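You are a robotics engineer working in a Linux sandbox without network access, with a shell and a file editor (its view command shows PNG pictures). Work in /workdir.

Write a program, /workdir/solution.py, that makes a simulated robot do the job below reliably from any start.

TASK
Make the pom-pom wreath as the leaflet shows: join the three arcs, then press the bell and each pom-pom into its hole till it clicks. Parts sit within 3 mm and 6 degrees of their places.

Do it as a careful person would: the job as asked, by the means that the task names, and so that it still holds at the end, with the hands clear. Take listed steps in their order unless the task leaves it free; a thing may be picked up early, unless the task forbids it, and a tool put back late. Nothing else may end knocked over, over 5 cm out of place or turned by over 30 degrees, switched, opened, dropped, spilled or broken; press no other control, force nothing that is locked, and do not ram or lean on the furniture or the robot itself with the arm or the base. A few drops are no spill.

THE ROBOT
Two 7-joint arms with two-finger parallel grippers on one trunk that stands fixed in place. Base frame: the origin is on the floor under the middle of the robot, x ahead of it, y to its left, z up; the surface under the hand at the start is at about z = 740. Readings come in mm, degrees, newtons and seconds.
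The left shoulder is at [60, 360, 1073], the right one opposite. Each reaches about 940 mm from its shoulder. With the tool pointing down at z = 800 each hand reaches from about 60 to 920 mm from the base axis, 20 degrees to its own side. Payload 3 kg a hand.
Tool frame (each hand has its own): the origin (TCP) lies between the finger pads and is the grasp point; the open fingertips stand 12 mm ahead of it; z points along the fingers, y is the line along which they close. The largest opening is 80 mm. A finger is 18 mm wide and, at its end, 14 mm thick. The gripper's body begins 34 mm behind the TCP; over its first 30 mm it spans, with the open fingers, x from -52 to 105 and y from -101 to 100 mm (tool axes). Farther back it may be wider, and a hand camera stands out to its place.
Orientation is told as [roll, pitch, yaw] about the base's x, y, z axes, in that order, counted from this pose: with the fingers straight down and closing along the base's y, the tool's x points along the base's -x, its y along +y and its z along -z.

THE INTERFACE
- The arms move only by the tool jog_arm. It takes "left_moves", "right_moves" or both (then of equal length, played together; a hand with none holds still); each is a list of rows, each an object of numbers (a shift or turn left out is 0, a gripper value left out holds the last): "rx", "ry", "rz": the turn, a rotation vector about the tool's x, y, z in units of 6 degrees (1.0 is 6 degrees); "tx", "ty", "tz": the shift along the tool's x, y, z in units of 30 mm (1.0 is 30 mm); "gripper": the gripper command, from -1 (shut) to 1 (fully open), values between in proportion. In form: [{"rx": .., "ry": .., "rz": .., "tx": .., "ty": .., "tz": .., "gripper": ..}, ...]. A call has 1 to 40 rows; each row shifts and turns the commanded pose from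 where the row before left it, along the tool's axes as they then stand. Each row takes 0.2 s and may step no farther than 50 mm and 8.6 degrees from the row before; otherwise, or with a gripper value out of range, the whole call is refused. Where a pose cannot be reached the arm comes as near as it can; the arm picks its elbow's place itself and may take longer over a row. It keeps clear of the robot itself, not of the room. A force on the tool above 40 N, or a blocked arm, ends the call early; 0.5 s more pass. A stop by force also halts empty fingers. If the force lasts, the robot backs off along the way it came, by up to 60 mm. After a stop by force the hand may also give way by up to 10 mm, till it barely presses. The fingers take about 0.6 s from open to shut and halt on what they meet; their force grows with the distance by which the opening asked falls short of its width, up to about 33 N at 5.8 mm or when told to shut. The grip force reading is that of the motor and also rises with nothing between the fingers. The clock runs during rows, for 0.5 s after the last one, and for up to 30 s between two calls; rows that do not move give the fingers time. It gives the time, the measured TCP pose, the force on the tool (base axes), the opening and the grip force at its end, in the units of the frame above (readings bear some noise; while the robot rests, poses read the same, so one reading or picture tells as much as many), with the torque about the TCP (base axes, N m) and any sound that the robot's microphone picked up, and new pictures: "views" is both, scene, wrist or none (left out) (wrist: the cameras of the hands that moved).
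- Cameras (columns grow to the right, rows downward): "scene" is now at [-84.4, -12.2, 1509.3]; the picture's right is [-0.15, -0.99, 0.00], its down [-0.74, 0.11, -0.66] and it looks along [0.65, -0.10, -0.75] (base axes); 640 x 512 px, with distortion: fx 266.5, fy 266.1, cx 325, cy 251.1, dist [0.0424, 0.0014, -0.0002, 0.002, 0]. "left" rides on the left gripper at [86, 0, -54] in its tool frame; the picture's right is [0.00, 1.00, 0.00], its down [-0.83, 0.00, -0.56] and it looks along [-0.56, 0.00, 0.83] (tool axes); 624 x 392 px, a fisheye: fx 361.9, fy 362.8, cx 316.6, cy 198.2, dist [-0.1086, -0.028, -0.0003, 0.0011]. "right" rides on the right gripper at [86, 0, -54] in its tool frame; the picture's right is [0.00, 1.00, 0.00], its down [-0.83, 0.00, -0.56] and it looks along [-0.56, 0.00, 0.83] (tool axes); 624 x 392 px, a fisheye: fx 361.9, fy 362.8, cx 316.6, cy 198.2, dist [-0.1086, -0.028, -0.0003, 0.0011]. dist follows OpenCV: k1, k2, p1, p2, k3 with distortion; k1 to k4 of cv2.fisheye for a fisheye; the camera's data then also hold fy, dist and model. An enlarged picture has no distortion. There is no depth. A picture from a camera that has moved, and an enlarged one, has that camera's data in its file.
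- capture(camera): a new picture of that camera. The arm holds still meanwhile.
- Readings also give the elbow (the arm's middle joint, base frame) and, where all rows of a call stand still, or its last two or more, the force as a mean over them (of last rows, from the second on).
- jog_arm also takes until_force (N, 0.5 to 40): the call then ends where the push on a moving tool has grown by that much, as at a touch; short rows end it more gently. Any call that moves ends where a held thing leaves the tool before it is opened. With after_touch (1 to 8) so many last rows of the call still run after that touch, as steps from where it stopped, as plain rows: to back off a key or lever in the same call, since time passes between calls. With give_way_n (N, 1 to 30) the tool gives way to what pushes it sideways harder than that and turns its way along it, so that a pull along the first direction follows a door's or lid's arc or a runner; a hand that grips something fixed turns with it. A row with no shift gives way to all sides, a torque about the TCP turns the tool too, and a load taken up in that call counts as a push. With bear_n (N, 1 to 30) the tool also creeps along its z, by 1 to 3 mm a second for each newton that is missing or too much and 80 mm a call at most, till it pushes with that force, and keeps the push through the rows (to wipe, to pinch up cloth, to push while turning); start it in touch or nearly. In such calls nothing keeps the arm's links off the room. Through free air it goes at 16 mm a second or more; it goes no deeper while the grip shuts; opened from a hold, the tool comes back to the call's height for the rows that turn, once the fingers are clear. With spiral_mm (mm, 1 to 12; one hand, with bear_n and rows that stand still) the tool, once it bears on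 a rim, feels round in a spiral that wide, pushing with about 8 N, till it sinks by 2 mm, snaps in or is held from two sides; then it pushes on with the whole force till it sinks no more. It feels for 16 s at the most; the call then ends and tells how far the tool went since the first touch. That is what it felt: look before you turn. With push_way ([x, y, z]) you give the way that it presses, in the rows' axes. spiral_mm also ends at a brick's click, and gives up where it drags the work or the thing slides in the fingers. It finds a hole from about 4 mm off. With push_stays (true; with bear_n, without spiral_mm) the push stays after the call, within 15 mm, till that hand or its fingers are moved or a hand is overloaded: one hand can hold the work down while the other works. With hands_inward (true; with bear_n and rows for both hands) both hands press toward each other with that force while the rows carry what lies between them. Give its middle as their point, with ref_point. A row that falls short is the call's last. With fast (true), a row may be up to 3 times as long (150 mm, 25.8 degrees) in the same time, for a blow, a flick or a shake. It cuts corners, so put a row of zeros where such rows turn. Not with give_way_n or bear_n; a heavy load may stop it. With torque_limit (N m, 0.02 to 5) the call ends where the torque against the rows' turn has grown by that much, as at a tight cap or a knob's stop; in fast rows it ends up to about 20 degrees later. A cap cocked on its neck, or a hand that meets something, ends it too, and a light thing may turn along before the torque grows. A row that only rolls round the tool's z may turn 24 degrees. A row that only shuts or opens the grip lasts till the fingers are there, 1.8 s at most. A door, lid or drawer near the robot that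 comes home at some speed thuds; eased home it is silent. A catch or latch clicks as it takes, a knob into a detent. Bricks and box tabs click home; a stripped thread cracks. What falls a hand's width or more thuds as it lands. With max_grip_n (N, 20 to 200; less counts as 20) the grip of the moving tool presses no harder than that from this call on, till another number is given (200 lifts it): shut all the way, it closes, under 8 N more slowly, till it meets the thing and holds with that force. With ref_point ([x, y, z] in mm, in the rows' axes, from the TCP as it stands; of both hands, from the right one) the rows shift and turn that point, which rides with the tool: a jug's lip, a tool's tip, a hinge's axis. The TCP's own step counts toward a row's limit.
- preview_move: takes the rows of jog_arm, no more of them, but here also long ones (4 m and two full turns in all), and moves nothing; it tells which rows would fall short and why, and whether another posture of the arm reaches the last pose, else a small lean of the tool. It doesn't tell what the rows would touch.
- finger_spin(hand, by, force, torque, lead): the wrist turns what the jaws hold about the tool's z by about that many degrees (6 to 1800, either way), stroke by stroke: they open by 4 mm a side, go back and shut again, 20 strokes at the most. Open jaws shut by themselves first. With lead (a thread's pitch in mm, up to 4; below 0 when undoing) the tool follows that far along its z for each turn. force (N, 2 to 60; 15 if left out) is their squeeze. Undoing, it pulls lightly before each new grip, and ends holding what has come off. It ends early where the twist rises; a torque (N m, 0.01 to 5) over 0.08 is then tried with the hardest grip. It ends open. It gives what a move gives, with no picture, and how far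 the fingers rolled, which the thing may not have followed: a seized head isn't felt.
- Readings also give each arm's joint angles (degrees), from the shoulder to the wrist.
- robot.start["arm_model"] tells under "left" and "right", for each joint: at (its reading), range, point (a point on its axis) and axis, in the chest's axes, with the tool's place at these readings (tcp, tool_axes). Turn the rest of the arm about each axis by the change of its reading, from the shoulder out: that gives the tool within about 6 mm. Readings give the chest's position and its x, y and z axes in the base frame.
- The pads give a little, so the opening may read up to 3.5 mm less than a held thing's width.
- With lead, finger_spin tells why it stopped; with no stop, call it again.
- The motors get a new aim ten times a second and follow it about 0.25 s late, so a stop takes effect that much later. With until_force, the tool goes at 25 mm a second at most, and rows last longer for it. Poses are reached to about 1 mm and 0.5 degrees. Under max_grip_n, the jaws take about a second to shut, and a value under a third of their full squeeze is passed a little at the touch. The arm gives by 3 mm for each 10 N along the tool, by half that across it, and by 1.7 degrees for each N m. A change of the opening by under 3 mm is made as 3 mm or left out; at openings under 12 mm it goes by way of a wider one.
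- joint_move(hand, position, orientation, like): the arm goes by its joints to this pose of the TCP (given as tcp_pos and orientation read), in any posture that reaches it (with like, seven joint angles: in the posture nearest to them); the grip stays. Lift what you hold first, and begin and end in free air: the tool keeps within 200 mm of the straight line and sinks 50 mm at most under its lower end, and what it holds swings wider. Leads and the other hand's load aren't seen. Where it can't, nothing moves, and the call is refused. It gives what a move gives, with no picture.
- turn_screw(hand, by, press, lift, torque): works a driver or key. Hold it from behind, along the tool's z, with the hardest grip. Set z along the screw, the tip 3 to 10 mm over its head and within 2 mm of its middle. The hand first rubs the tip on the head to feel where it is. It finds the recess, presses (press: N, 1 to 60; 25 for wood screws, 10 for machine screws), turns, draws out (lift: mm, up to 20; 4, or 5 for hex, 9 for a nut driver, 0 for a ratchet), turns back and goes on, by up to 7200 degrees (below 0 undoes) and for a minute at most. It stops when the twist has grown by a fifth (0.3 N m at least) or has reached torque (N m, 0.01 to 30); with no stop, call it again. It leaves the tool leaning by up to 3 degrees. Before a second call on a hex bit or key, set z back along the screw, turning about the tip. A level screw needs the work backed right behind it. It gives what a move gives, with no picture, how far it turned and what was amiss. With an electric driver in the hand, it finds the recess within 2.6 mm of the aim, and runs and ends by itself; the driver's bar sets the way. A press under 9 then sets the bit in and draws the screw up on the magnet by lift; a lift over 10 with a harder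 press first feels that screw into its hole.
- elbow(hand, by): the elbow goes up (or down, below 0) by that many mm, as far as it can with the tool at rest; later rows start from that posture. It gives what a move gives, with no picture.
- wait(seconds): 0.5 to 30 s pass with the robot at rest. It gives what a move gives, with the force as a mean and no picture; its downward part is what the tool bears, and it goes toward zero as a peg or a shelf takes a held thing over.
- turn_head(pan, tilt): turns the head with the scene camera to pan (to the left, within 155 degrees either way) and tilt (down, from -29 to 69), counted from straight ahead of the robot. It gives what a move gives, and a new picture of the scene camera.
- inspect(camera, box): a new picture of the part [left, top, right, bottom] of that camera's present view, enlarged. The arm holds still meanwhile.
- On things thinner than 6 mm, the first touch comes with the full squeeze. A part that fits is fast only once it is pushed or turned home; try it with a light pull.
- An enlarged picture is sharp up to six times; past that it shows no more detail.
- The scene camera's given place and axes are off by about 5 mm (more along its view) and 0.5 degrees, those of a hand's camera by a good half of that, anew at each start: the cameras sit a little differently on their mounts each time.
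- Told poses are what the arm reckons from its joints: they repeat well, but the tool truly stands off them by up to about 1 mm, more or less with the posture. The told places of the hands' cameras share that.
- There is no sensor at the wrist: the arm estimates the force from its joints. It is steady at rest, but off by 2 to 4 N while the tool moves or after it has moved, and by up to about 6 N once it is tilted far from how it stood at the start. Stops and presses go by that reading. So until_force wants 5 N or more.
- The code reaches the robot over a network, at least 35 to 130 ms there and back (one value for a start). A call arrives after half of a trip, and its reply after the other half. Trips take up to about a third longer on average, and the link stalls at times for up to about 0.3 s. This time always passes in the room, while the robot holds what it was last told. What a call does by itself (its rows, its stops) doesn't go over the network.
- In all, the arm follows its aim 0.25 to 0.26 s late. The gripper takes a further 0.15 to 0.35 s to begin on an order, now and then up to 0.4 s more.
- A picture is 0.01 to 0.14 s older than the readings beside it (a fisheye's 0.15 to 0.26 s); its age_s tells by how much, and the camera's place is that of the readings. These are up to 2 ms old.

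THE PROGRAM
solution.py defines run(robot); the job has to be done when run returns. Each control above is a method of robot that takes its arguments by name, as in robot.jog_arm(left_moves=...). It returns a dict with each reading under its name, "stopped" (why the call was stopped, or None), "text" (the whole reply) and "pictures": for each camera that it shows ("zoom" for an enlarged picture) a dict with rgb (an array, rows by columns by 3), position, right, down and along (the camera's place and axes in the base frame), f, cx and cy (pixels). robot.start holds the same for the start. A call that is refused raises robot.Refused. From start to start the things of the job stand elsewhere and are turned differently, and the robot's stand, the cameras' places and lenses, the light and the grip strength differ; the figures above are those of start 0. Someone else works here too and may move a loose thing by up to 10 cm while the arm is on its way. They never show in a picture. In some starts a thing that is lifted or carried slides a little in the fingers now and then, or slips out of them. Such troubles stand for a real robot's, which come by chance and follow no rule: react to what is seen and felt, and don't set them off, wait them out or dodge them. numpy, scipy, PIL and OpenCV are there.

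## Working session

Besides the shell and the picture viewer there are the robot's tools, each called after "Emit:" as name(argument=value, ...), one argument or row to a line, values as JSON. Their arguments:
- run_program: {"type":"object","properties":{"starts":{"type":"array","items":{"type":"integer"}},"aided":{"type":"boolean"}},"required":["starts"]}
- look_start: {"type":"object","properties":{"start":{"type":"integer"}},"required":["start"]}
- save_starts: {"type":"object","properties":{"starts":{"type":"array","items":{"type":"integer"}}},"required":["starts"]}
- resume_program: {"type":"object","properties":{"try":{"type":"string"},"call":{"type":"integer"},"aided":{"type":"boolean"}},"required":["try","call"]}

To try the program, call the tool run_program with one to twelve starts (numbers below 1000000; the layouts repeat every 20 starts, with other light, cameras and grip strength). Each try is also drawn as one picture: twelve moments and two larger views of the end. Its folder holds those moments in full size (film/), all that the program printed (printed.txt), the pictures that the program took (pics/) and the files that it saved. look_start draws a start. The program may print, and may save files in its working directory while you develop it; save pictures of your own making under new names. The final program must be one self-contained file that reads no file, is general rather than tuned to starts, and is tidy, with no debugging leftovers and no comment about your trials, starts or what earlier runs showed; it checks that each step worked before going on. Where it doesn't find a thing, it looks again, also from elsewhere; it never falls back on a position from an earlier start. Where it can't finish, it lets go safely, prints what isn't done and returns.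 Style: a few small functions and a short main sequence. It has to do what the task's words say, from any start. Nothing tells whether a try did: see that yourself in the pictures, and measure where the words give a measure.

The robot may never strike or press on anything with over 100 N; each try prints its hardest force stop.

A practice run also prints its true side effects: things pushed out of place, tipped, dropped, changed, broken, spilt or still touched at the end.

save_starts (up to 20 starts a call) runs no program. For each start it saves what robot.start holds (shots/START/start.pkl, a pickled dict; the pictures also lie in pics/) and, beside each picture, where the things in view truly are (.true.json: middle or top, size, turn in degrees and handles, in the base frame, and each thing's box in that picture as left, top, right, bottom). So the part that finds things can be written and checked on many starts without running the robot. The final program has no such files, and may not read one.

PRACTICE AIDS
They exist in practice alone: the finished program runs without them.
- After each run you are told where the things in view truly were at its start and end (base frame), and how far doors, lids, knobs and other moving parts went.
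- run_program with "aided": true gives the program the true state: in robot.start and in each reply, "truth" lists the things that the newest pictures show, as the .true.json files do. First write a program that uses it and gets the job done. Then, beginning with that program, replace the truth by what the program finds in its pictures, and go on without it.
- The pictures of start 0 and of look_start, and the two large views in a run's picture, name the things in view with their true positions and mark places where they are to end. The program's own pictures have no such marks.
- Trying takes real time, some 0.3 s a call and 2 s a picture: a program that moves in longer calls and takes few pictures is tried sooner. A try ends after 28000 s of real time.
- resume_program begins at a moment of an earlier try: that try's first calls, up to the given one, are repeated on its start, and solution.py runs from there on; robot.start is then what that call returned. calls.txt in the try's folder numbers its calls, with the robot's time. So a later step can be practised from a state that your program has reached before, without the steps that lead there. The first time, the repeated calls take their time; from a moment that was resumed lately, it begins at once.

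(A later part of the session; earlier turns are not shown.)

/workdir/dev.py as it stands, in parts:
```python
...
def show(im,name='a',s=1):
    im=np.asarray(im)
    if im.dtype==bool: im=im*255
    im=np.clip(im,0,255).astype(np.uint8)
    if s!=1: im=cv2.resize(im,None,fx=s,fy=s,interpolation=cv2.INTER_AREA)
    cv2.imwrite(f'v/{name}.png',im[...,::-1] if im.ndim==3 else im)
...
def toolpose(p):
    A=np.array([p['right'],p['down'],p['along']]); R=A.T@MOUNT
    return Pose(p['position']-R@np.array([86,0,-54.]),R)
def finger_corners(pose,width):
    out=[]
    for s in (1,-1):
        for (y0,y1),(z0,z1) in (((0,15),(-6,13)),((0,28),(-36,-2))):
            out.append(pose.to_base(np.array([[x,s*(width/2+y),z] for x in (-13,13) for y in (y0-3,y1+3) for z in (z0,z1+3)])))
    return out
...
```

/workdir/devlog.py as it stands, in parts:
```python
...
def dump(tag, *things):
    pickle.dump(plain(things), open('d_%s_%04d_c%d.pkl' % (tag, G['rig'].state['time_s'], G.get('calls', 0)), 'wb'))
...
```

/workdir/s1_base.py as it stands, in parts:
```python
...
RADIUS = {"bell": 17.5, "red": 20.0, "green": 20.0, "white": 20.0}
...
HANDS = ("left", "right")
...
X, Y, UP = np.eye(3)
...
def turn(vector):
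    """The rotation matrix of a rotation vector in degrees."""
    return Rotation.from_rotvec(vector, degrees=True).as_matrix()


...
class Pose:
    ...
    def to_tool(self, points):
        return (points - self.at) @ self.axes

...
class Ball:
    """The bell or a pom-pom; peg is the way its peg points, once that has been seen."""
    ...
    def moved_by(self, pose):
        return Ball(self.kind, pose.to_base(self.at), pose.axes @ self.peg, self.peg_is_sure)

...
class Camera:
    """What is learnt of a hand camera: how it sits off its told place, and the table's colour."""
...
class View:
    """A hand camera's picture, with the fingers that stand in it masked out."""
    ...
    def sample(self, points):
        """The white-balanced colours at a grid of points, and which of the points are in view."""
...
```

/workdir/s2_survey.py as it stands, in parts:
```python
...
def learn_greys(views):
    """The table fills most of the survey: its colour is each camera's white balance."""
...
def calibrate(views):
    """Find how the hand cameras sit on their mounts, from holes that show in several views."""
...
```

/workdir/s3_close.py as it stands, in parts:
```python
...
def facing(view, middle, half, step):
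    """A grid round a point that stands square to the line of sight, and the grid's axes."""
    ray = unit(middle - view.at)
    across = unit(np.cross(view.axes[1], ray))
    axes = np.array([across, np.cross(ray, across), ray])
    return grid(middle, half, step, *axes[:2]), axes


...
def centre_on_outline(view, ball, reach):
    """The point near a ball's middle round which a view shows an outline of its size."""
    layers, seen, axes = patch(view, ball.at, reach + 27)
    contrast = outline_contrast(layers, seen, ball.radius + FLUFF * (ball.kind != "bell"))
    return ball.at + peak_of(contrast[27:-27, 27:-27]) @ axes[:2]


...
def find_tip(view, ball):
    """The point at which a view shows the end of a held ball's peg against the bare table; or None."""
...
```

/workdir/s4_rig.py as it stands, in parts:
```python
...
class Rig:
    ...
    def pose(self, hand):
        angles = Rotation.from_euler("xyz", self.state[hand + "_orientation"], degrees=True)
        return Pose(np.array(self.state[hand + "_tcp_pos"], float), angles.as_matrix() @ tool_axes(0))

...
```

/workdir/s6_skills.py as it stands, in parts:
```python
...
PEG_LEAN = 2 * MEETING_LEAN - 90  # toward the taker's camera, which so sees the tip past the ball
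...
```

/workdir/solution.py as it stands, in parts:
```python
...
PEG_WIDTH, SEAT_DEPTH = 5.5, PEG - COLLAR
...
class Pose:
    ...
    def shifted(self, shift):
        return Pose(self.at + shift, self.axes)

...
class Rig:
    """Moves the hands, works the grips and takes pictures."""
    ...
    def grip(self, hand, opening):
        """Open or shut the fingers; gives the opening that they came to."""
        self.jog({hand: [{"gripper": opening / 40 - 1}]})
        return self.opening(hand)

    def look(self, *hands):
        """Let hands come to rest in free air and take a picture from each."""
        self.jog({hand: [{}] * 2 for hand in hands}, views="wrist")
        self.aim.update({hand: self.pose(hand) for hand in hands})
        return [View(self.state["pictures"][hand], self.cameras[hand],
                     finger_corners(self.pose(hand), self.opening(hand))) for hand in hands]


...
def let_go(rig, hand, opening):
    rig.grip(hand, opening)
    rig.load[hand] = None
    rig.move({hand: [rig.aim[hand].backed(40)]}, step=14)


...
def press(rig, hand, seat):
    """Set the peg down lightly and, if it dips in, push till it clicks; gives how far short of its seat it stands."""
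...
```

```bash
cd /workdir && head -8 runs/039_start112/printed.txt | cut -c1-220; cat s3_close.py; python3 - <<'E'
import glob,re,numpy as np
R=[]
for f in sorted(glob.glob('/workdir/runs/03[0-2]_*/log.txt')):
    L=open(f).read().split('\n')
    for i,l in enumerate(L):
        m=re.search(r'tip (left|right) \[(.*?)\] off \[(.*?)\]',l)
        if m:
            nxt=[x for x in L[i+1:i+40] if '  press' in x][:1]
            R.append((np.array(m[3].split(),float),f.split('/')[-2],l[:12],nxt and nxt[0][12:45]))
O=np.array([r[0] for r in R]); print(len(O),O.mean(0),O.std(0))
n=np.linalg.norm(O,axis=1)
print(np.percentile(n,[50,90,95,99]))
for i in np.argsort(-n)[:16]: print(R[i])
E
```

```text
[453.2  48.7 773.1] [[0.95, 0.27, -0.15], [0.26, -0.96, -0.04], [-0.16, -0.0, -0.99]] []
[-0.1 -0.2  5.4] [-0.1 -0.   0. ] F [-2.1, 0.2, 7.4] T [0.18, -0.02, 0.32] w 39.2  
[ 0.6 -0.5  3.6] [-0.2 -0.4  0.3] F [-4.6, 1.5, 17.6] T [-0.03, 0.01, 0.21] w 39.2  
[ 1.  -0.4  3. ] [-0.2 -0.4  0.3] F [-6.5, 3.3, 25.2] T [-0.01, 0.02, 0.19] w 39.2  
[ 1.5 -0.4  2.6] [-0.1 -0.4  0.3] F [-5.8, 5.3, 28.5] T [0.09, -0.03, 0.22] w 39.2  
[ 1.3 -0.1  3.1] [-0.5 -0.7  0.7] F [0.7, -1.5, 0.4] T [0.17, -0.34, 0.26] w 39.2  
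short 2.6000000000000227
[ 0.7 -0.4  2.5] [-0.6 -0.5  0.7] F [-0.2, -0.5, -0.3] T [0.04, -0.23, 0.19] w 46.3  


# ---------------------------------------------------------------- close looks

ARC_FRAME_HOLES = HOLE_CIRCLE * heading(np.array([a + 120 * i for i in range(3) for a in ARC_HOLES]))


def fit_frame(view, frame, count, reach=12.0, tilt_slack=0.3, height_slack=1.0):
    """Refine the frame of an arc, or of joined ones, by its holes; also gives which of them show."""
    holes = ARC_FRAME_HOLES[:4 * count]
    middle = frame.to_base(holes.mean(0))
    found = find_holes(view, grid(middle, 130, 0.4, frame.axes[:, 0], frame.axes[:, 1]))
    gaps = np.linalg.norm(frame.to_base(holes)[:, None] - found, axis=-1)
    shown = np.flatnonzero((gaps < reach).any(1))
    if not len(shown):
        return frame, shown
    rays = unit(found[gaps[shown].argmin(1)] - view.at)
    pivot = frame.to_base(holes[shown].mean(0))

    def moved(values):
        spin = turn(values[3:])
        return Pose(pivot + values[:3] + spin @ (frame.at - pivot), spin @ frame.axes)

    def misfit(values):
        misses = np.cross(moved(values).to_base(holes[shown]) - view.at, rays)
        return np.concatenate([misses.ravel() / 0.15, values / [5, 5, height_slack, tilt_slack, tilt_slack, 3]])

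    fit = least_squares(misfit, np.zeros(6), loss="soft_l1")
    misses = np.linalg.norm(fit.fun[:-6].reshape(-1, 3), axis=1) * 0.15
    return moved(fit.x), shown[misses < 1.2]


def facing(view, middle, half, step):
    """A grid round a point that stands square to the line of sight, and the grid's axes."""
    ray = unit(middle - view.at)
    across = unit(np.cross(view.axes[1], ray))
    axes = np.array([across, np.cross(ray, across), ray])
    return grid(middle, half, step, *axes[:2]), axes


def patch(view, middle, half):
    """The appearance round a point at one pixel a millimetre, what is in view, and the axes."""
    plane, axes = facing(view, middle, half, 0.5)
    rgb, seen = view.sample(plane)
    seen = seen[::2, ::2]
    if seen.mean() < 0.2:
        return np.zeros((4,) + seen.shape, np.float32), seen, axes
    return appearance(cv2.GaussianBlur(rgb, (0, 0), 0.7)[::2, ::2], seen), seen, axes


def peak_of(score):
    """Where a smooth score peaks, between the pixels, counted from the middle."""
    near = score > score.max() - 0.3 * (score.max() - np.median(score))
    labels = ndimage.label(near)[0]
    weight = (score - score[near].min() + 1e-6) * (labels == labels.flat[score.argmax()])
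    return np.array(ndimage.center_of_mass(weight ** 2)) - len(score) // 2


def speckles(view, plane):
    """How speckled a view is on a fine grid; edges and lines count for little."""
    logs = cv2.GaussianBlur(np.log(view.sample(plane)[0].mean(-1) + 10), (0, 0), 0.6)
    return np.sqrt(abs(cv2.cornerMinEigenVal(logs, 5)))


def sight_ball(view, ball, reach):
    """The point, at the ball's distance, at which a view shows a ball of its kind; or None."""
    layers, seen, axes = patch(view, ball.at, reach + 32)
    masks = [ball_masks(layers, 1.0)[ball.kind] & seen]
    if ball.kind == "white":  # from near by, its speckles tell it from paper
        masks.append(masks[0] & (speckles(view, facing(view, ball.at, reach + 32, 0.5)[0])[::2, ::2] > 0.014))
    core, rim = disc(ball.radius - 3), disc(30) - np.pad(disc(25), 5)
    shown = match(seen, core / core.sum())
    scores = [match(mask, core / core.sum()) / (shown + 0.01) - match(mask, rim) / (match(seen, rim) + 1)
              for mask in masks]
    score = max(((score * (shown > 0.6))[32:-32, 32:-32] for score in scores), key=np.max)
    if score.max() < 0.58:
        return None
    return centre_on_outline(view, replace(ball, at=ball.at + peak_of(score) @ axes[:2]), 5)


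def centre_on_outline(view, ball, reach):
    """The point near a ball's middle round which a view shows an outline of its size."""
    layers, seen, axes = patch(view, ball.at, reach + 27)
    contrast = outline_contrast(layers, seen, ball.radius + FLUFF * (ball.kind != "bell"))
    return ball.at + peak_of(contrast[27:-27, 27:-27]) @ axes[:2]


def sight_held_ball(view, ball):
    """The point at which a view shows a ball in the other hand; there only its speckles tell a white one."""
    if ball.kind != "white":
        return centre_on_outline(view, ball, 12)
    step = 0.5
    plane, axes = facing(view, ball.at, 39, step)
    speckle = speckles(view, plane)
    speckled = ramp(speckle / np.median(speckle[58:-58, 58:-58]), 0.3, 0.6)
    core = np.pad(disc(44), 10)
    rim = disc(54) - core
    score = match(speckled, core / core.sum() - 0.5 * rim / rim.sum())
    return ball.at + step * peak_of(score[54:-54, 54:-54]) @ axes[:2]


def outline_contrast(layers, seen, radius):
    """For each middle, how clearly a circle of that radius parts two different appearances."""
    ticks = np.arange(-26, 27)
    off, sector = np.hypot(ticks[:, None], ticks), np.arctan2(ticks[:, None], ticks) // (np.pi / 8)
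    step = (off - radius) * np.exp(-(off - radius) ** 2 / 4)
    features = np.dstack([layers[0] / 0.03, layers[1] / 0.03, layers[2] / 0.3, layers[3] / 0.025])
    contrast = np.zeros(seen.shape)
    for i in range(-8, 8):
        inner, outer = (np.maximum(sign * step, 0) * (sector == i) for sign in (-1, 1))
        jump = np.linalg.norm(match(features, inner / inner.sum() - outer / outer.sum()), axis=-1)
        contrast += np.log1p(jump) * (match(~seen, inner + outer) < 0.1)
    return contrast


def nearest_to_rays(sightings, height):
    """The point nearest to the lines of sight, drawn lightly to a likely height."""
    rows, wanted = [0.4 * UP], [[0.4 * height]]
    for origin, point, weight in sightings:
        ray = unit(point - origin)
        rows.append(weight * (np.eye(3) - np.outer(ray, ray)))
        wanted.append(rows[-1] @ origin)
    return np.linalg.lstsq(np.vstack(rows), np.concatenate(wanted), rcond=None)[0]


def spread_ways(count=1100):
    """Directions spread evenly over the sphere, but for those a resting peg cannot take."""
    rise = 1 - (2 * np.arange(count) + 1) / count
    ways = heading(np.arange(count) * 137.508) * np.sqrt(1 - rise ** 2)[:, None] + rise[:, None] * UP
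    return ways[rise > -0.75]


PEG_WAYS = spread_ways()


def peg_cover(pixels, ways, radius, distance):
    """Which pixels round a ball its collar and peg cover, for each way; all in the axes of a patch."""
    side, away = np.hypot(ways[:, :1], ways[:, 1:2]) + 1e-6, ways[:, 2:]
    along, across = ways[:, :2] / side @ pixels.T, ways[:, [1, 0]] * np.float32([1, -1]) / side @ pixels.T
    covered = np.zeros(along.shape, bool)
    for root, end, half in ((radius - 1.5, radius + COLLAR, 6.8), (radius, radius + PEG, 2.9)):
        scale = distance / (distance + end * away)
        chord = (half * scale) ** 2 - across ** 2
        bulge = np.sqrt(abs(chord)) * abs(away + end / distance * side ** 2)
        covered |= (chord > 0) & (along > root * side * scale - bulge) & (along < end * side * scale + bulge)
    return covered & ((away < 0) | (np.hypot(*pixels.T) > radius))


def peg_evidence(view, ball, wood, ways=PEG_WAYS):
    """How much of the wood colour round a ball a peg would explain, for each of the ways."""
    layers, seen, axes = patch(view, ball.at, 36)
    plane, _ = facing(view, ball.at, 36, 1.0)
    off = np.linalg.norm(plane - ball.at, axis=-1)
    behind = np.zeros(seen.shape, bool)
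    for z in (TABLE + 1, ARC_TOP - 5, ARC_TOP, BLOCK_TOP):
        reach = (z - view.at[2]) / np.minimum(plane[..., 2:] - view.at[2], -1)
        behind |= height_at(wood, view.at + reach * (plane - view.at)) >= z
    masks = ball_masks(layers, 1.0)
    evidence = np.where(is_wood(*layers[:2]), ~behind | (off < ball.radius - 1), -0.7)
    evidence[(masks["red"] | masks["green"] | masks["bell"]) & (off > ball.radius + 2)] = 0
    if ball.kind == "bell":  # its rim and the haloes of its glints have the tint of wood
        inside = off < ball.radius + 2
        brass = inside & (layers[0] > 0.95)
        glint = grown(layers[2] > np.median(layers[2][inside]) + 0.6, 3 * CELL)
        evidence[inside & (glint | (evidence > 0) & ~opened((evidence > 0) & ~brass, 2 * CELL))] = 0
        evidence[brass] = -0.7
    telling = seen & (evidence != 0) & (off < 37)
    pixels = (plane[telling] - ball.at) @ axes[:2].T
    distance = float(np.linalg.norm(ball.at - view.at))
    return peg_cover(np.float32(pixels), np.float32(ways @ axes.T), ball.radius, distance) @ evidence[telling]


def settle_peg(ball):
    """The peg's likeliest way from all evidence so far; it is sure if no other way comes close."""
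    best = ball.evidence.max()
    likely = ball.evidence > best - max(0.15 * best, 6)
    near = likely & (PEG_WAYS @ PEG_WAYS[ball.evidence.argmax()] > np.cos(np.radians(16)))
    ball.peg = unit((ball.evidence[near] - ball.evidence[likely].min() + 1) @ PEG_WAYS[near])
    ball.peg_is_sure = bool(best > 20 and near.sum() >= 0.9 * likely.sum())


def add_sighting(ball, view, point, scene):
    """Add a view, which shows the ball at that point, to what is known of its place and its peg."""
    wood = scene.wood_heights()
    weight = (330 / np.linalg.norm(point - view.at)) ** 2
    ball.sightings.append((view.at, point, weight))
    ball.at = nearest_to_rays(ball.sightings, height_at(wood, point) + ball.radius)
    seen = replace(ball, at=view.at + unit(point - view.at) * np.linalg.norm(ball.at - view.at))
    ball.evidence = ball.evidence + weight * peg_evidence(view, seen, cv2.dilate(wood, disc(2)))
    settle_peg(ball)


def observe(ball, view, scene):
    """Take in a close look at a ball, which may have moved a little; tells whether it shows the ball."""
    point = sight_ball(view, ball, 30)
    if point is None:
        return False
    if np.linalg.norm(point - ball.at) > 6:
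        ball.sightings, ball.evidence = [], 0.0
    add_sighting(ball, view, point, scene)
    return True


def study_ball(ball, views, scene):
    """Refine a ball's place and find its peg, from those of the survey's nearest views that agree."""
    views = [view for view in views if view.sample(grid(ball.at, 30, 15))[1].all()]
    for view in sorted(views, key=lambda view: np.linalg.norm(view.at - ball.at))[:4]:
        point = sight_ball(view, ball, 14)
        if point is not None and (not ball.sightings or np.linalg.norm(point - ball.at) < 7):
            add_sighting(ball, view, point, scene)


def find_tip(view, ball):
    """The point at which a view shows the end of a held ball's peg against the bare table; or None."""
    step = 0.25
    plane, axes = facing(view, ball.tip, 17, step)
    rgb, seen = view.sample(plane)
    wood = is_wood(*tints(cv2.GaussianBlur(rgb, (0, 0), 1.5))) & seen
    *sideways, away = axes @ ball.peg
    outward = unit(np.array(sideways))
    pixels = grid(np.zeros(3), 7, step)[..., :2]
    along, across = pixels @ outward, pixels @ [-outward[1], outward[0]]
    off = np.hypot(np.maximum(along, 0) / max(abs(away), 0.3), across) - PEG_WIDTH / 2
    edge = off * np.exp(-off ** 2 / 2) * (along > -2.5)
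    inner, outer = np.maximum(-edge, 0), np.maximum(edge, 0)
    score = match(wood, inner / inner.sum() - outer / outer.sum())[28:-28, 28:-28]
    if score.max() < 0.6:
        return None
    return ball.tip + (peak_of(np.maximum(score, 0.7 * score.max())) * step + BLUNT * outward) @ axes[:2]
373 [0.30348525 0.33029491 0.29705094] [0.67966533 0.74143486 0.63077202]
[1.03440804 1.96621358 2.25030152 3.258588  ]
(array([4.3, 0.3, 3.9]), '032_start82', ' 679.4 c334 ', '  press False yaw -47')
(array([-2.6,  1. , -2.4]), '032_start81', ' 418.0 c193 ', '  press True yaw -134')
(array([-2.3,  1.6, -2. ]), '032_start70', ' 882.0 c441 ', '  press False yaw -165')
(array([2.4, 0.2, 2.2]), '031_start62', ' 873.1 c470 ', '  press True yaw -176')
(array([2.4, 0.1, 2.2]), '032_start74', ' 935.8 c508 ', '  press True yaw 27')
(array([ 2. , -0.7,  1.9]), '030_start56', ' 790.8 c444 ', '  press True yaw -119')
(array([1.9, 1. , 1.8]), '031_start61', ' 877.2 c465 ', '  press True yaw -155')
(array([-2. ,  0.2, -1.8]), '032_start81', ' 818.5 c410 ', '  press True yaw -177')
(array([-1.8,  0.9, -1.7]), '031_start62', ' 679.0 c357 ', '  press True yaw 16')
(array([1.6, 1.2, 1.5]), '030_start59', ' 930.1 c463 ', '  press True yaw -180')
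(array([1.6, 1.2, 1.5]), '031_start67', '1119.3 c564 ', '  press True yaw -167')
(array([1.7, 0.8, 1.6]), '031_start62', ' 282.3 c144 ', '  press True yaw -134')
(array([ 1.7, -0.5,  1.7]), '031_start69', '1089.0 c577 ', '  press True yaw -167')
(array([-1.7, -0.6, -1.6]), '031_start63', ' 561.0 c263 ', '  press False yaw 165')
(array([ 1.7, -0.5,  1.6]), '031_start65', ' 205.4 c96  ', '  press True yaw -135')
(array([1.3, 1.5, 1.3]), '032_start83', ' 770.9 c410 ', '  press True yaw -152')
```

```bash
cd /workdir && cat dev.py | head -60; cat runs/038_start112/pics/419_left.json; sed -n 1,215p s5_plan.py
```

```text
# offline helpers
import glob, json, time, pickle, sys
import camlib
from camlib import truth
for _f in sorted(glob.glob('s[1-7]_*.py')): exec(compile(open(_f).read(),_f,'exec'))
def show(im,name='a',s=1):
    im=np.asarray(im)
    if im.dtype==bool: im=im*255
    im=np.clip(im,0,255).astype(np.uint8)
    if s!=1: im=cv2.resize(im,None,fx=s,fy=s,interpolation=cv2.INTER_AREA)
    cv2.imwrite(f'v/{name}.png',im[...,::-1] if im.ndim==3 else im)
MOUNT=np.array([[0,1,0],[-0.8275,0,-0.5615],[-0.5615,0,0.8275]])
def toolpose(p):
    A=np.array([p['right'],p['down'],p['along']]); R=A.T@MOUNT
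    return Pose(p['position']-R@np.array([86,0,-54.]),R)
def finger_corners(pose,width):
    out=[]
    for s in (1,-1):
        for (y0,y1),(z0,z1) in (((0,15),(-6,13)),((0,28),(-36,-2))):
            out.append(pose.to_base(np.array([[x,s*(width/2+y),z] for x in (-13,13) for y in (y0-3,y1+3) for z in (z0,z1+3)])))
    return out
def load_survey(run,n=12):
    cams={h:Camera() for h in HANDS}
    return [View(p,cams[p['cam']],finger_corners(toolpose(p),2)) for p in camlib.survey(run)[:n]],cams
def true_balls(s):
    out=[]
    for t in truth(s):
        k=[k for k in RADIUS if k in t['name']]
        if k and ('pom' in t['name'] or 'bell' in t['name']):
            tl=np.radians(t['tilt']); d=heading(t['yaw'])*np.sin(tl)-UP*np.cos(tl)
            out.append(Ball(k[0],np.array(t['centre'])-6*d,d))
    return out
def true_arcs(s):
    out=[]
    for t in truth(s):
        if 'arc' in t['name']:
            h='hanger' in t['name']; a=t['yaw']+90
            out.append(Arc(at_height(np.array(t['centre'])-(79.25 if h else 69.75)*heading(a),ARC_TOP),a,1,h))
    return out
def true_blocks(s):
    return [(np.array(t['centre']),t['yaw']) for t in truth(s) if 'block' in t['name']]
COL={'bell':(220,180,0),'red':(220,0,0),'green':(0,130,0),'white':(255,255,255)}
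def px(p,k=0.5): return np.rint(np.stack([(600-p[...,1])*k,(1000-p[...,0])*k],-1)).astype(np.int32)
def plot(s,k=0.5):
    im=np.full((int(800*k),int(1200*k),3),150,np.uint8)
    for c,yaw in true_blocks(s):
        cv2.fillPoly(im,[px(c+np.array([60*a*heading(yaw)+92.5*b*heading(yaw+90) for a,b in((1,1),(1,-1),(-1,-1),(-1,1))]),k)],(160,120,60))
    for a in true_arcs(s):
        cv2.fillPoly(im,[px(a.outline(),k)],(230,190,130))
        if a.has_loop: cv2.fillPoly(im,[px(a.loop(),k)],(220,0,0))
    for b in true_balls(s):
        cv2.circle(im,tuple(px(b.at,k).tolist()),int(b.radius*k),COL[b.kind],-1); cv2.line(im,tuple(px(b.at,k).tolist()),tuple(px(b.at+32*b.peg,k).tolist()),(0,0,0),2)
    cv2.putText(im,str(s),(5,20),0,.7,(0,0,0),2)
    return im
def calibrated(s):
    V,cams=load_survey(f'010_start{s}')
    for h,(a,b,c) in pickle.load(open(f'v/cal{s}.pkl','rb')).items(): cams[h].shift,cams[h].twist,cams[h].grey=a,b,c
    return V
def draw_scene(sc):
    H=sc.heights(); im=np.dstack([np.clip(60+(H-TABLE)*3,0,255),np.clip(60+(H-TABLE)*1.5,0,255),np.clip(60+(H-TABLE)*.7,0,255)]).astype(np.uint8)
{"position": [647.7, 8.8, 897.6], "right": [0.268, -0.9635, 0.0011], "down": [-0.7002, -0.194, 0.6871], "along": [-0.6617, -0.1849, -0.7266], "f": 361.9, "cx": 316.6, "cy": 198.2, "fy": 362.8, "dist": [-0.1086, -0.028, -0.0003, 0.0011], "model": "fisheye", "age_s": 0.205}

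# ---------------------------------------------------------------- planning

MARGINS = (-np.inf, -10, 2, 4, 6, 8, 11)
RING_ROOM = 150.0  # kept free of loose things round the ring's middle


def lattice(step, *spans):
    ticks = [np.linspace(low, high, int(np.ceil((high - low) / step)) + 1) for low, high in spans]
    return np.stack(np.meshgrid(*ticks), -1).reshape(-1, 3)


# Points of the hand in its tool frame: the body, its rear, the camera and the wrist.
BODY = np.vstack([lattice(10, (-20, 20), (-101, 101), (-34, -34)), lattice(32, (-32, 32), (-101, 101), (-108, -50)),
                  lattice(12, (-52, -30), (-16, 16), (-45, -45)), lattice(12, (75, 111), (-13, 13), (-48, -48)),
                  lattice(40, (-52, 111), (-16, 16), (-82, -82)), 90 * heading(np.arange(0, 360, 20)) - 110 * UP])


@cache
def hand_points(opening):
    """The hand, with all the space that its fingers sweep as they shut."""
    half = opening / 2
    return np.vstack([BODY, lattice(5, (-9, 9), (-half - 14, half + 14), (12, 12)),
                      lattice(10, (-10, 10), (-half - 19, half + 19), (-12, -12)),
                      lattice(10, (-10, 10), (-half - 26, half + 26), (-22, -22))])


class Room:
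    """Tells how near the hand comes to the things on the table."""

    def __init__(self, scene, without=()):
        def roof(heights, margin):
            raised = np.where(heights > TABLE, heights, 0).astype(np.float32)
            return cv2.dilate(raised, disc(margin / CELL)) + 0.7 * margin

        heights = scene.heights(without)
        least = replace(scene, fixed=cv2.erode(scene.fixed, disc(-MARGINS[1] / CELL))).heights(without)
        self.failed_grips = scene.failed_grips
        self.roofs = np.array([roof(least, 0)] + [roof(heights, margin) for margin in MARGINS[2:]])

    def is_futile(self, pose):
        """Whether a grip much like this one has just failed twice."""
        return sum(level_distance(pose.at, other.at) < 15 and pose.angle_to(other) < 40
                   for other in self.failed_grips) >= 2

    def margin(self, poses, points):
        """Below zero, the hand fits only if the foreign things are that much smaller than guessed."""
        points = np.vstack([pose.to_base(points) for pose in poses])
        if points[:, 2].min() < TABLE + 1.5:
            return MARGINS[0]
        return MARGINS[(height_at(self.roofs, points) < points[:, 2]).all(1).sum()]


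def strain(hand, pose):
    """How awkward a pose is for an arm; infinite where it is out of reach."""
    reach, wrist_room = (level_distance(pose.backed(distance).at, shoulder(hand)) for distance in (200, 330))
    _, yaw, easiest = lean_and_yaw(hand, pose)
    if min(reach, wrist_room) < 330 or reach > 775 or abs(yaw - easiest) > 160 or pose.at[1] * SIDE[hand] < -200:
        return np.inf
    return ((reach - 520) / 170) ** 2 + ((yaw - easiest) / 110) ** 2


@dataclass
class Plan:
    """Poses that one hand is to take, with its fingers at that opening."""
    cost: float
    poses: list
    opening: float
    least_margin: float = 2
    hand: str = None


def choose(room, plans, hands=HANDS):
    """The best of the plans that a hand has room to follow, or None."""
    rated = [replace(plan, hand=hand, cost=plan.cost + sum(strain(hand, pose) for pose in plan.poses))
             for plan in plans for hand in hands]
    best = Plan(np.inf, [], 0)
    for plan in sorted(rated, key=lambda plan: plan.cost):
        if plan.cost - MARGINS[-1] >= best.cost:
            break
        poses = [pose.backed(distance) for pose in plan.poses for distance in (0, 15, 40, 80)]
        margin = room.margin(poses, hand_points(plan.opening))
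        if margin >= plan.least_margin and plan.cost - margin < best.cost and not room.is_futile(plan.poses[0]):
            best = replace(plan, cost=plan.cost - margin)
    return best if best.poses else None


def peg_pinches(ball):
    """The fingers stand across the peg, just clear of its collar, with the camera at the peg's end."""
    rise = np.degrees(np.arcsin(ball.peg[2]))
    if ball.peg_is_sure and -13 < rise < 40:
        axes = tool_axes(bearing(ball.peg) + 180, rise if rise > 13 else 0)
        pose = Pose(ball.at + axes[:, 0] * (ball.radius + PEG + 1.5), axes).backed(2)
        yield from (Plan(cost, [pose], opening) for cost, opening in ((0, 24), (2, 16)))


def ball_grips(ball):
    """Grips across the ball, best those that leave it easy to lay level; at need, from the peg's tip to its back."""
    peg = ball.peg if ball.peg_is_sure else np.zeros(3)
    for yaw, pitch, roll, back in product(range(0, 360, 10), (0, 12, -12, 25, -25), (0, 15, -15), (1, 7)):
        axes = tool_axes(yaw, pitch, roll)
        forward, across, down = peg @ axes
        cost = (abs(pitch) + 2 * abs(roll)) / 10 + back / 6
        if abs(across) < 0.72:
            levelling = np.degrees(np.arctan2(down, abs(forward))) * np.sign(forward)
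            cost += 5 * abs(across) + max(-levelling - 15, levelling - 40, 0) / 5
            for extra, play in ((0, 11), (3, 6)):
                yield Plan(cost + extra, [Pose(ball.at, axes).backed(back)], 2 * ball.radius + play, MARGINS[1])
        elif abs(across) > 0.92:
            pose = Pose((ball.tip + ball.at - ball.radius * np.sign(across) * axes[:, 1]) / 2, axes).backed(back)
            yield Plan(cost + 10 + 60 * (1 - abs(across)), [pose], 2 * ball.radius + PEG + 10, MARGINS[1])


def ball_releases(held, spots):
    """Ways to put a ball, given in the tool frame, down with its peg level and open to a pinch."""
    for (rank, spot), yaw, pitch in product(enumerate(spots), range(0, 360, 30), range(-20, 41, 5)):
        axes = tool_axes(yaw, pitch)
        pose = Pose(at_height(spot, TABLE + held.radius + 0.5) - axes @ held.at, axes)
        laid = held.moved_by(pose)
        rise = np.degrees(np.arcsin(laid.peg[2])) * held.peg_is_sure
        pinches = islice(peg_pinches(replace(laid, peg=heading(bearing(laid.peg)))), 1)
        yield Plan(rank + abs(rise) / 2 + abs(pitch) / 20, [pose] + [pinch.poses[0] for pinch in pinches],
                   2 * held.radius + 14)


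def close_views(ball):
    """The sides from which a ball has been seen from near by."""
    return [unit(origin - point) for origin, point, weight in ball.sightings if weight > 2]


def ball_views(ball):
    """Poses to look at a ball from; best those from a side that it has not been seen from."""
    for yaw, pitch in product(range(0, 360, 30), (-10, 10, 25)):
        pose = Pose(ball.at, tool_axes(yaw, pitch)).backed(90)
        side = unit(pose.to_base(CAMERA_AT) - ball.at)
        yield Plan(12 * max([side @ other for other in close_views(ball)], default=0) + pitch / 15, [pose], 50)


def arc_grips(arc, goals, senses=(1, -1), pitches=(0, 12, -12, 24, -24), least_margin=2):
    """Grips across an arc, each with the pose that puts it at one of the goals; a leaning hand reaches farther."""
    places = [along for along in range(-42, 43, 7) if not arc.has_loop or abs(along - LOOP_ANGLE) > 14]
    for along, sense, pitch, goal in product(places, senses, pitches, goals):
        z = TABLE + 14 + abs(pitch) / 10
        grip = Pose(at_height(arc.point(along), z), tool_axes(arc.angle + along + 90 * sense, pitch))
        release = goal.frame @ arc.frame.inverse() @ grip
        for cost, opening, shift in ((0, 62, 0), (2.5, 52, 0), (3, 62, -6), (3, 62, 6)):
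            poses = [grip.shifted(shift * grip.axes[:, 1]), release]
            yield Plan(cost + abs(along) / 7 + abs(pitch) / 2, poses, opening, least_margin)


def free_spots(scene, without, hand, near, room_wanted):
    """A few places on the bare table, off the ring's site, that are handy for that hand; best first."""
    points = table_plane(TABLE)
    free = depth_in((scene.heights(without) <= TABLE) & (level_distance(points, scene.site.centre) > RING_ROOM))
    reach = level_distance(points, shoulder(hand))
    cost = ((reach - 500) / 90) ** 2 + level_distance(points, near) / 150 + np.maximum(room_wanted - free, 0) / 3
    cost[(points[..., 1] * SIDE[hand] < -100) | (abs(points[..., 1]) > 520) | (free < room_wanted / 2)] = np.inf
    spots = []
    while len(spots) < 4 and np.isfinite(cost.min()):
        spots.append(points[np.unravel_index(cost.argmin(), MAP_SHAPE)])
        cost[level_distance(points, spots[-1]) < 50] = np.inf
    if not spots:
        raise Setback("there is no free place on the table")
    return spots


def gap_to(arc, points):
    """About how far the nearest of the points lies outside an arc."""
    angles = np.clip(wrapped(bearing(points - arc.centre) - arc.angle), -55, 60)
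    return level_distance(points, arc.point(angles)).min() - (OUTER - INNER) / 2


def choose_site(scene, hanger):
    """Where to build the ring: in easy reach of both hands, and with little to clear away."""
    clearance = depth_in((scene.fixed <= TABLE) & ~footprint(scene.blocks))

    def cost(site):
        reach = max(level_distance(site.centre, shoulder(hand)) for hand in HANDS)
        balls = sum(level_distance(ball.at, site.centre) < RING_ROOM + 20 for ball in scene.balls)
        plain = [arc.outline() for arc in scene.arcs if arc is not hanger]
        arcs = sum(gap_to(site, outline) < 30 for outline in plain)
        arcs += all(gap_to(Arc(site.centre, site.angle + 120), outline) < 30 for outline in plain)
        crowding = max(RING_ROOM + 10 - height_at(clearance, site.centre), 0)
        return (max(reach - 540, 0) / 50) ** 2 + balls + 4 * arcs + crowding / 3 + abs(wrapped(site.angle - 30)) / 200

    sites = [Arc(np.array([x, y, ARC_TOP]), angle, has_loop=True)
             for x, y, angle in product(range(410, 620, 20), range(-100, 101, 20), range(30, 360, 60))]
    stay = replace(hanger)
    return min(sites + [stay] * bool(hanger.centre[0] > 400), key=lambda site: cost(site) - 3 * (site is stay))


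def route(room, hand, start, goal, points):
    """Up, across at the lowest height that leaves room, and down."""
    for z in (860, 900, 950, 1000, 1050):
        rise, fall = (Pose(at_height(pose.at, max(z, pose.at[2])), pose.axes) for pose in (start, goal))
        if room.margin(poses_between(hand, rise, fall, 25), points) == MARGINS[-1]:
            break
    return [pose for pose in (rise, fall) if pose.at[2] > (start if pose is rise else goal).at[2] + 1] + [goal]


def insertions(held, ring, k):
    """Poses that seat a held ball in a hole, with the fingers shutting about along the ring's radius."""
    hole = ring.hole(k)
    for side, twist in product((90, -90), (0, 12, -12)):
        axes = tool_axes(bearing(hole - ring.centre) + side + twist)
        peg = axes @ held.peg
        axes = turn(unit(np.cross(UP, peg) + 1e-9) * np.degrees(np.arccos(-peg[2]))) @ axes
        yield Plan(abs(twist) / 6, [Pose(hole - UP * SEAT_DEPTH - axes @ held.tip, axes)], 2 * held.radius + 10)
```

```bash
cd /workdir && cat > t47.py <<'E'
from dev import *
np.set_printoptions(precision=1, suppress=True, linewidth=200)
def load(run,n):
    p=json.load(open(f'runs/{run}/pics/{n}.json')); p['rgb']=cv2.imread(f'runs/{run}/pics/{n}.png')[...,::-1].copy()
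    for k in('position','right','down','along'): p[k]=np.array(p[k])
    return p
def cams_of(run):
    cams={h:Camera() for h in HANDS}
    N=sorted(os.path.basename(f)[:-4] for f in glob.glob(f'runs/{run}/pics/*.png') if not os.path.basename(f).startswith('000'))
    V=[View(load(run,n),cams[n[4:]],finger_corners(toolpose(load(run,n)),2)) for n in N[:12]]
    learn_greys(V); calibrate(V); return cams,N
import os
if __name__=='__main__':
    run='038_start112'; cams,N=cams_of(run)
    T=[]
    for n in ('419_left','462_right','393_right','362_right'):
        p=load(run,n); pose=toolpose(p); v=View(p,cams[n[4:]],finger_corners(pose,39))
        held=Ball('white',0.5*UP,turn(Y*PEG_LEAN)@UP,True); b=held.moved_by(pose)
        tip=find_tip(v,b); print(n,None if tip is None else pose.to_tool(tip)-held.tip)
        P,ax=facing(v,b.at,45,0.25); im=np.clip(v.sample(P)[0],0,255).astype(np.uint8).copy(); c=len(im)//2
        cv2.circle(im,(c,c),int(21.4/.25),(0,0,255),1)
        for q,col in((b.tip,(0,255,0)),(tip,(255,0,0))):
            if q is None: continue
            m=(q-b.at)@ax.T; D=np.linalg.norm(b.at-v.at); m=m[:2]*D/(D+m[2])/.25; cv2.circle(im,(int(c+m[1]),int(c+m[0])),2,col,-1)
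        T.append(im)
    show(np.hstack(T))
    p=load(run,'404_right'); print(toolpose(p))
E
python3 t47.py
```

```text
419_left [-3.6  0.7 -3.4]
462_right [-0.1 -0.1 -0.1]
393_right [0.5 0.  0.5]
362_right [0.5 0.1 0.5]
Pose(at=array([ 543. , -214.9,  839.1]), axes=array([[ 0.1, -1. ,  0. ],
       [-1. , -0.1,  0. ],
       [-0. , -0. , -1. ]]))
```

View /workdir/v/a.png

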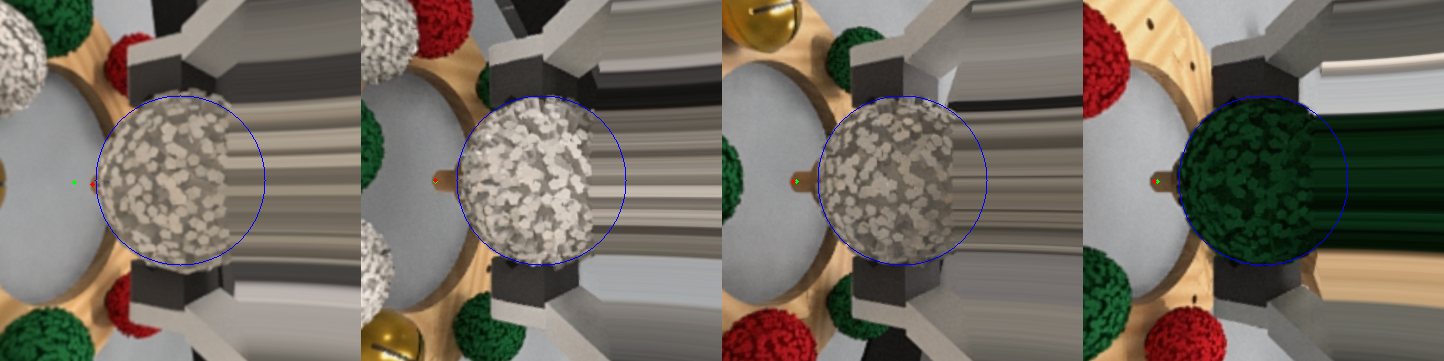

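```bash
cd /workdir && cat > t48.py <<'E'
from dev import *
import re,os
from multiprocessing import Pool
np.set_printoptions(precision=1, suppress=True, linewidth=200)
def unplain(x):
    if isinstance(x,tuple) and x[0]=='View':
        v=View(x[1],unplain(x[2])); v.clear=x[3]; return v
    if isinstance(x, tuple):
        o = object.__new__(globals()[x[0]]); vars(o).update({k: unplain(v) for k, v in x[1].items()}); return o
    if isinstance(x, list): return [unplain(v) for v in x]
    if isinstance(x, dict): return {k: unplain(v) for k, v in x.items()}
    return x
def one(f):
    v,b,pose=unplain(pickle.load(open(f,'rb')))
    tip=find_tip(v,b)
    if tip is None: return None
    c=centre_on_outline(v,b,6)
    call=int(re.search(r'_c(\d+)',f)[1]); L=open(os.path.dirname(f)+'/log.txt').read().split('\n')
    i=[i for i,l in enumerate(L) if f' c{call} ' in l and '  tip' in l][0]
    tk=[l for l in L[max(0,i-6):i] if 'taker sees' in l]; tk=np.array(re.search(r'\[(.*)\]',tk[-1])[1].split(),float) if tk else np.full(3,np.nan)
    pr=[l for l in L[i:i+40] if '  press' in l][:1]
    J=[l for l in L[i:i+12] if 'jog press' in l]
    return dict(f=f,kind=b.kind,tip=(tip-b.tip)@pose.axes,c=(c-b.at)@pose.axes,tk=tk,pr=pr and pr[0][12:50],J=J)
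if __name__=='__main__':
    F=sorted(glob.glob('runs/03[0-2]_*/d_tip_*.pkl')); print(len(F))
    R=[r for r in Pool(8).map(one,F) if r]; pickle.dump(R,open('v/tips.pkl','wb'))
    s=lambda v:np.hypot(v[0],v[2])*np.sign(v[0])
    A=np.array([[s(r['tip']),s(r['c']),r['tip'][1],r['c'][1],r['tk'][2],r['tk'][1]] for r in R]); K=np.array([r['kind'] for r in R])
    for k in RADIUS:
        a=A[K==k]; print(k,len(a),'mean',np.nanmean(a,0),'sd',np.nanstd(a,0),'sd(tip-c)',np.std(a[:,0]-a[:,1]).round(2))
    np.set_printoptions(precision=2); ok=np.isfinite(A).all(1); print(np.corrcoef(A[ok].T))
    for i in np.argsort(-abs(A[:,0]))[:14]: print(R[i]['f'][5:],R[i]['kind'],A[i],R[i]['pr'])
E
python3 t48.py
```

```text
375
bell 32 mean [ 0.6  2.7  0.2  1.9  1.  -0.1] sd [0.7 2.  0.7 5.4 0.6 0.1] sd(tip-c) 1.96
red 63 mean [ 0.3  0.2  0.2  0.   0.5 -0.1] sd [0.9 1.4 0.7 1.  0.8 0.1] sd(tip-c) 1.18
green 93 mean [ 0.1 -0.8  0.4  0.6  0.4 -0. ] sd [0.8 1.4 0.8 1.5 0.9 0.1] sd(tip-c) 1.31
white 185 mean [ 0.6  3.8  0.4 -1.1  0.6 -0. ] sd [1.  1.4 0.7 2.7 1.  0.2] sd(tip-c) 1.55
[[ 1.    0.33  0.03 -0.08  0.25 -0.12]
 [ 0.33  1.    0.06 -0.27  0.06 -0.05]
 [ 0.03  0.06  1.    0.02 -0.11  0.09]
 [-0.08 -0.27  0.02  1.   -0.01 -0.09]
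 [ 0.25  0.06 -0.11 -0.01  1.   -0.08]
 [-0.12 -0.05  0.09 -0.09 -0.08  1.  ]]
032_start82/d_tip_0679_c334.pkl white [ 5.79  5.62  0.31 -2.09  2.2  -0.3 ]   press False yaw -47
032_start81/d_tip_0418_c193.pkl red [-3.55  0.    0.99  0.   -2.1   0.2 ]   press True yaw -134
032_start74/d_tip_0935_c508.pkl white [ 3.26  3.01  0.08 -1.98  2.4   0.3 ]   press True yaw 27
031_start62/d_tip_0873_c470.pkl white [ 3.23  2.58  0.17 -1.56 -0.2  -0.  ]   press True yaw -176
032_start70/d_tip_0882_c441.pkl white [-3.08  4.4   1.62 -6.02 -2.5   0.3 ]   press False yaw -165
030_start56/d_tip_0790_c444.pkl white [ 2.77  3.81 -0.72 -1.15  1.5  -0.2 ]   press True yaw -119
032_start81/d_tip_0818_c410.pkl white [-2.67  1.05  0.25 -0.01  1.1  -0.2 ]   press True yaw -177
031_start61/d_tip_0877_c465.pkl white [ 2.63  3.1   0.99 -0.33  1.   -0.2 ]   press True yaw -155
031_start62/d_tip_0679_c357.pkl white [-2.47  2.64  0.92 -1.19  1.3   0.1 ]   press True yaw 16
031_start69/d_tip_1089_c577.pkl white [ 2.41  4.33 -0.47 -1.35  0.5  -0.1 ]   press True yaw -167
031_start65/d_tip_0205_c96.pkl bell [ 2.39  4.2  -0.49 -1.57  1.1  -0.1 ]   press True yaw -135
031_start62/d_tip_0282_c144.pkl red [ 2.32  1.1   0.75 -0.01  1.1  -0.2 ]   press True yaw -134
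031_start63/d_tip_0561_c263.pkl green [-2.28 -2.18 -0.62 -1.98 -1.9  -0.1 ]   press False yaw 165
030_start59/d_tip_0930_c463.pkl white [ 2.23  2.87  1.23 -0.    0.5  -0.  ]   press True yaw -180
```

```bash
cd /workdir && cat > /tmp/probe.py <<'E'

def run(robot):
    rig = Rig(robot); hand = 'left'
    seat = rig.pose(hand).shifted(-(SEAT_DEPTH + 5) * UP)
    _jog = rig.jog
    def tell():
        s = rig.state; T = s.get('truth', [])
        b = [t for t in T if 'white' in t['name'] and np.hypot(t['centre'][0] - 450, t['centre'][1] - 44) < 30]
        g = [t for t in T if 'green' in t['name'] and np.hypot(t['centre'][0] - 497, t['centre'][1] - 44) < 30]
        print(np.round(rig.pose(hand).at - seat.at, 1), 'F', s[hand+'_ft_force'][2], 'w', s[hand+'_grip_width'], rig.sounds, [(t['centre'], t['yaw'], t['tilt']) for t in b], [t['centre'][:2] for t in g])
    def jog(rows, **o):
        r = _jog(rows, **dict(o, views='wrist')); tell()
        return r
    rig.jog = jog
    rig.look(hand); rig.sounds = ''
    for tries_left in (2, 1, 0):
        short = press(rig, hand, seat)
        if "snap" in rig.sounds or not tries_left: break
        rig.grip(hand, 46); rig.grip(hand, 0)
    let_go(rig, hand, 50)
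E
cat s[1-7]_*.py /tmp/probe.py > solution.py
```

```text
(no output)
```

Emit:
resume_program(
  try="038_start112",
  call=376,
  aided=true,
)

```text
start 112: the program ran to its end; ended at 751 s after 23 calls; force stops 0; side effects: none; picture: runs/040_start112/film.png
truly, at the start (base frame, mm): hanger arc middle [776.0, 40.0, 746.0], turned -75.0 degrees; wreath arc middle [604.0, 122.0, 746.0], turned -7.0 degrees; wreath arc middle [684.0, -126.0, 746.0], turned -178.0 degrees; big white pom-pom middle [669.0, 126.0, 772.0], turned -104.0 degrees; wreath bell middle [844.0, -241.0, 758.0], turned 78.0 degrees; big white pom-pom middle [586.0, 160.0, 772.0], turned 32.0 degrees; big green pom-pom middle [676.0, -386.0, 760.0], turned -56.0 degrees; big white pom-pom middle [785.0, -176.0, 760.0], turned 140.0 degrees; big red pom-pom middle [825.0, 291.0, 760.0], turned 53.0 degrees; big white pom-pom middle [678.0, 5.0, 760.0], turned 126.0 degrees; big green pom-pom middle [834.0, 396.0, 760.0], turned -74.0 degrees; big white pom-pom middle [830.0, -357.0, 760.0], turned -30.0 degrees; big red pom-pom middle [692.0, -191.0, 759.0], turned -88.0 degrees; big white pom-pom middle [542.0, -220.0, 760.0], turned -86.0 degrees; big green pom-pom middle [807.0, 178.0, 760.0], turned 75.0 degrees; pom-pom block middle [695.0, -270.0, 751.0], turned -90.0 degrees
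truly, at the end (base frame, mm): hanger arc middle [541.0, 0.0, 746.0], turned -60.0 degrees; wreath arc middle [412.0, -5.0, 746.0], turned 61.0 degrees; wreath arc middle [473.0, -109.0, 746.0], turned -180.0 degrees; big white pom-pom middle [535.0, 23.0, 768.0], turned 119.0 degrees; wreath bell middle [558.0, -16.0, 766.0], turned 105.0 degrees; big white pom-pom middle [542.0, 226.0, 760.0], turned 29.0 degrees; big green pom-pom middle [496.0, 46.0, 768.0], turned -29.0 degrees; big white pom-pom middle [785.0, -176.0, 760.0], turned 140.0 degrees; big red pom-pom middle [450.0, -125.0, 768.0], turned 158.0 degrees; big white pom-pom middle [678.0, 5.0, 760.0], turned 126.0 degrees; big green pom-pom middle [536.0, -101.0, 768.0], turned 61.0 degrees; big white pom-pom middle [830.0, -357.0, 760.0], turned -30.0 degrees; big red pom-pom middle [409.0, 22.0, 768.0], turned -90.0 degrees; big white pom-pom middle [456.0, 49.0, 776.0], turned -153.0 degrees; big green pom-pom middle [387.0, -63.0, 768.0], turned 132.0 degrees; little fir figure middle [625.0, -477.0, 788.0], turned -90.0 degrees
[-0.1 -0.1 14. ] F -0.4 w 39.2  [([456.0, 49.0, 784.0], -163.0, 14)] [[494.0, 48.0]]
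[-0.3 -0.1  5.5] F 7.0 w 39.2  [([455.0, 49.0, 775.0], -163.0, 14)] [[496.0, 48.0]]
[ 0.9 -0.7  3.7] F 13.7 w 39.2  [([457.0, 49.0, 774.0], -163.0, 14)] [[498.0, 47.0]]
[ 1.4 -0.6  2.9] F 27.5 w 39.2  [([457.0, 49.0, 773.0], -163.0, 16)] [[498.0, 47.0]]
[ 1.7 -0.6  2.6] F 28.4 w 39.2  [([457.0, 49.0, 773.0], -163.0, 16)] [[498.0, 47.0]]
[ 1.8 -0.4  3. ] F 0.0 w 39.2  [([457.0, 49.0, 773.0], -163.0, 16)] [[498.0, 47.0]]
[ 1.8 -0.3  2.8] F -0.9 w 46.3  [([443.0, 48.0, 776.0], -151.0, 19)] [[498.0, 47.0]]
[ 1.8 -0.3  2.8] F -0.8 w 36.5  [([444.0, 45.0, 777.0], -157.0, 15)] [[497.0, 46.0]]
[0.1 0.  2.8] F -0.8 w 36.5  [([442.0, 45.0, 777.0], -157.0, 15)] [[497.0, 46.0]]
[0.8 0.1 0.6] F 9.8 w 36.5  [([443.0, 45.0, 775.0], -157.0, 15)] [[497.0, 46.0]]
[ 1.  -0.3 -0.4] F 22.0 w 36.5  [([443.0, 45.0, 774.0], -157.0, 15)] [[497.0, 46.0]]
[ 1.4 -0.1 -1.1] F 28.4 w 36.5  [([444.0, 45.0, 773.0], -157.0, 14)] [[497.0, 46.0]]
[ 1.4  0.2 -0.8] F 0.6 w 36.5  [([444.0, 46.0, 773.0], -157.0, 14)] [[497.0, 46.0]]
[ 1.1  0.  -0.8] F -1.0 w 46.4  [([456.0, 47.0, 777.0], -157.0, 15)] [[496.0, 46.0]]
[ 1.2  0.  -0.8] F -0.9 w 37.3  [([455.0, 48.0, 777.0], -154.0, 16)] [[496.0, 46.0]]
[0.1 0.  2.7] F -0.9 w 37.3  [([454.0, 48.0, 781.0], -154.0, 16)] [[496.0, 46.0]]
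[ 0.2  0.3 -2.4] F 2.3 w 36.7  [([454.0, 49.0, 776.0], -154.0, 15)] [[496.0, 46.0]]
[ 0.9 -0.5 -5.9] F 8.1 w 34.4  [([455.0, 48.0, 775.0], -152.0, 17)] [[496.0, 46.0]]
[ 1.  -0.9 -7.3] F 18.9 w 34.0  [([455.0, 48.0, 774.0], -152.0, 17)] [[496.0, 46.0]]
[ 1.  -0.9 -7.8] F 28.1 w 34.0  [([455.0, 48.0, 773.0], -152.0, 17)] [[496.0, 46.0]]
[ 1.  -0.8 -7.3] F 1.7 w 33.8  [([455.0, 48.0, 774.0], -152.0, 17)] [[496.0, 46.0]]
[ 1.9 -0.4 -6.7] F 2.7 w 49.9  [([456.0, 49.0, 774.0], -152.0, 18)] [[496.0, 46.0]]
[ 7.3  1.6 30.8] F -1.5 w 49.9  [([456.0, 49.0, 776.0], -153.0, 18)] [[496.0, 46.0]]
```

```bash
cd /workdir && cat runs/040_start112/printed.txt | head -12; cp final_038.py solution.py
```

```text
[-0.1 -0.1 14. ] F -0.4 w 39.2  [([456.0, 49.0, 784.0], -163.0, 14)] [[494.0, 48.0]]
[-0.3 -0.1  5.5] F 7.0 w 39.2  [([455.0, 49.0, 775.0], -163.0, 14)] [[496.0, 48.0]]
[ 0.9 -0.7  3.7] F 13.7 w 39.2  [([457.0, 49.0, 774.0], -163.0, 14)] [[498.0, 47.0]]
[ 1.4 -0.6  2.9] F 27.5 w 39.2  [([457.0, 49.0, 773.0], -163.0, 16)] [[498.0, 47.0]]
[ 1.7 -0.6  2.6] F 28.4 w 39.2  [([457.0, 49.0, 773.0], -163.0, 16)] [[498.0, 47.0]]
[ 1.8 -0.4  3. ] F 0.0 w 39.2  [([457.0, 49.0, 773.0], -163.0, 16)] [[498.0, 47.0]]
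[ 1.8 -0.3  2.8] F -0.9 w 46.3  [([443.0, 48.0, 776.0], -151.0, 19)] [[498.0, 47.0]]
[ 1.8 -0.3  2.8] F -0.8 w 36.5  [([444.0, 45.0, 777.0], -157.0, 15)] [[497.0, 46.0]]
[0.1 0.  2.8] F -0.8 w 36.5  [([442.0, 45.0, 777.0], -157.0, 15)] [[497.0, 46.0]]
[0.8 0.1 0.6] F 9.8 w 36.5  [([443.0, 45.0, 775.0], -157.0, 15)] [[497.0, 46.0]]
[ 1.  -0.3 -0.4] F 22.0 w 36.5  [([443.0, 45.0, 774.0], -157.0, 15)] [[497.0, 46.0]]
[ 1.4 -0.1 -1.1] F 28.4 w 36.5  [([444.0, 45.0, 773.0], -157.0, 14)] [[497.0, 46.0]]
```

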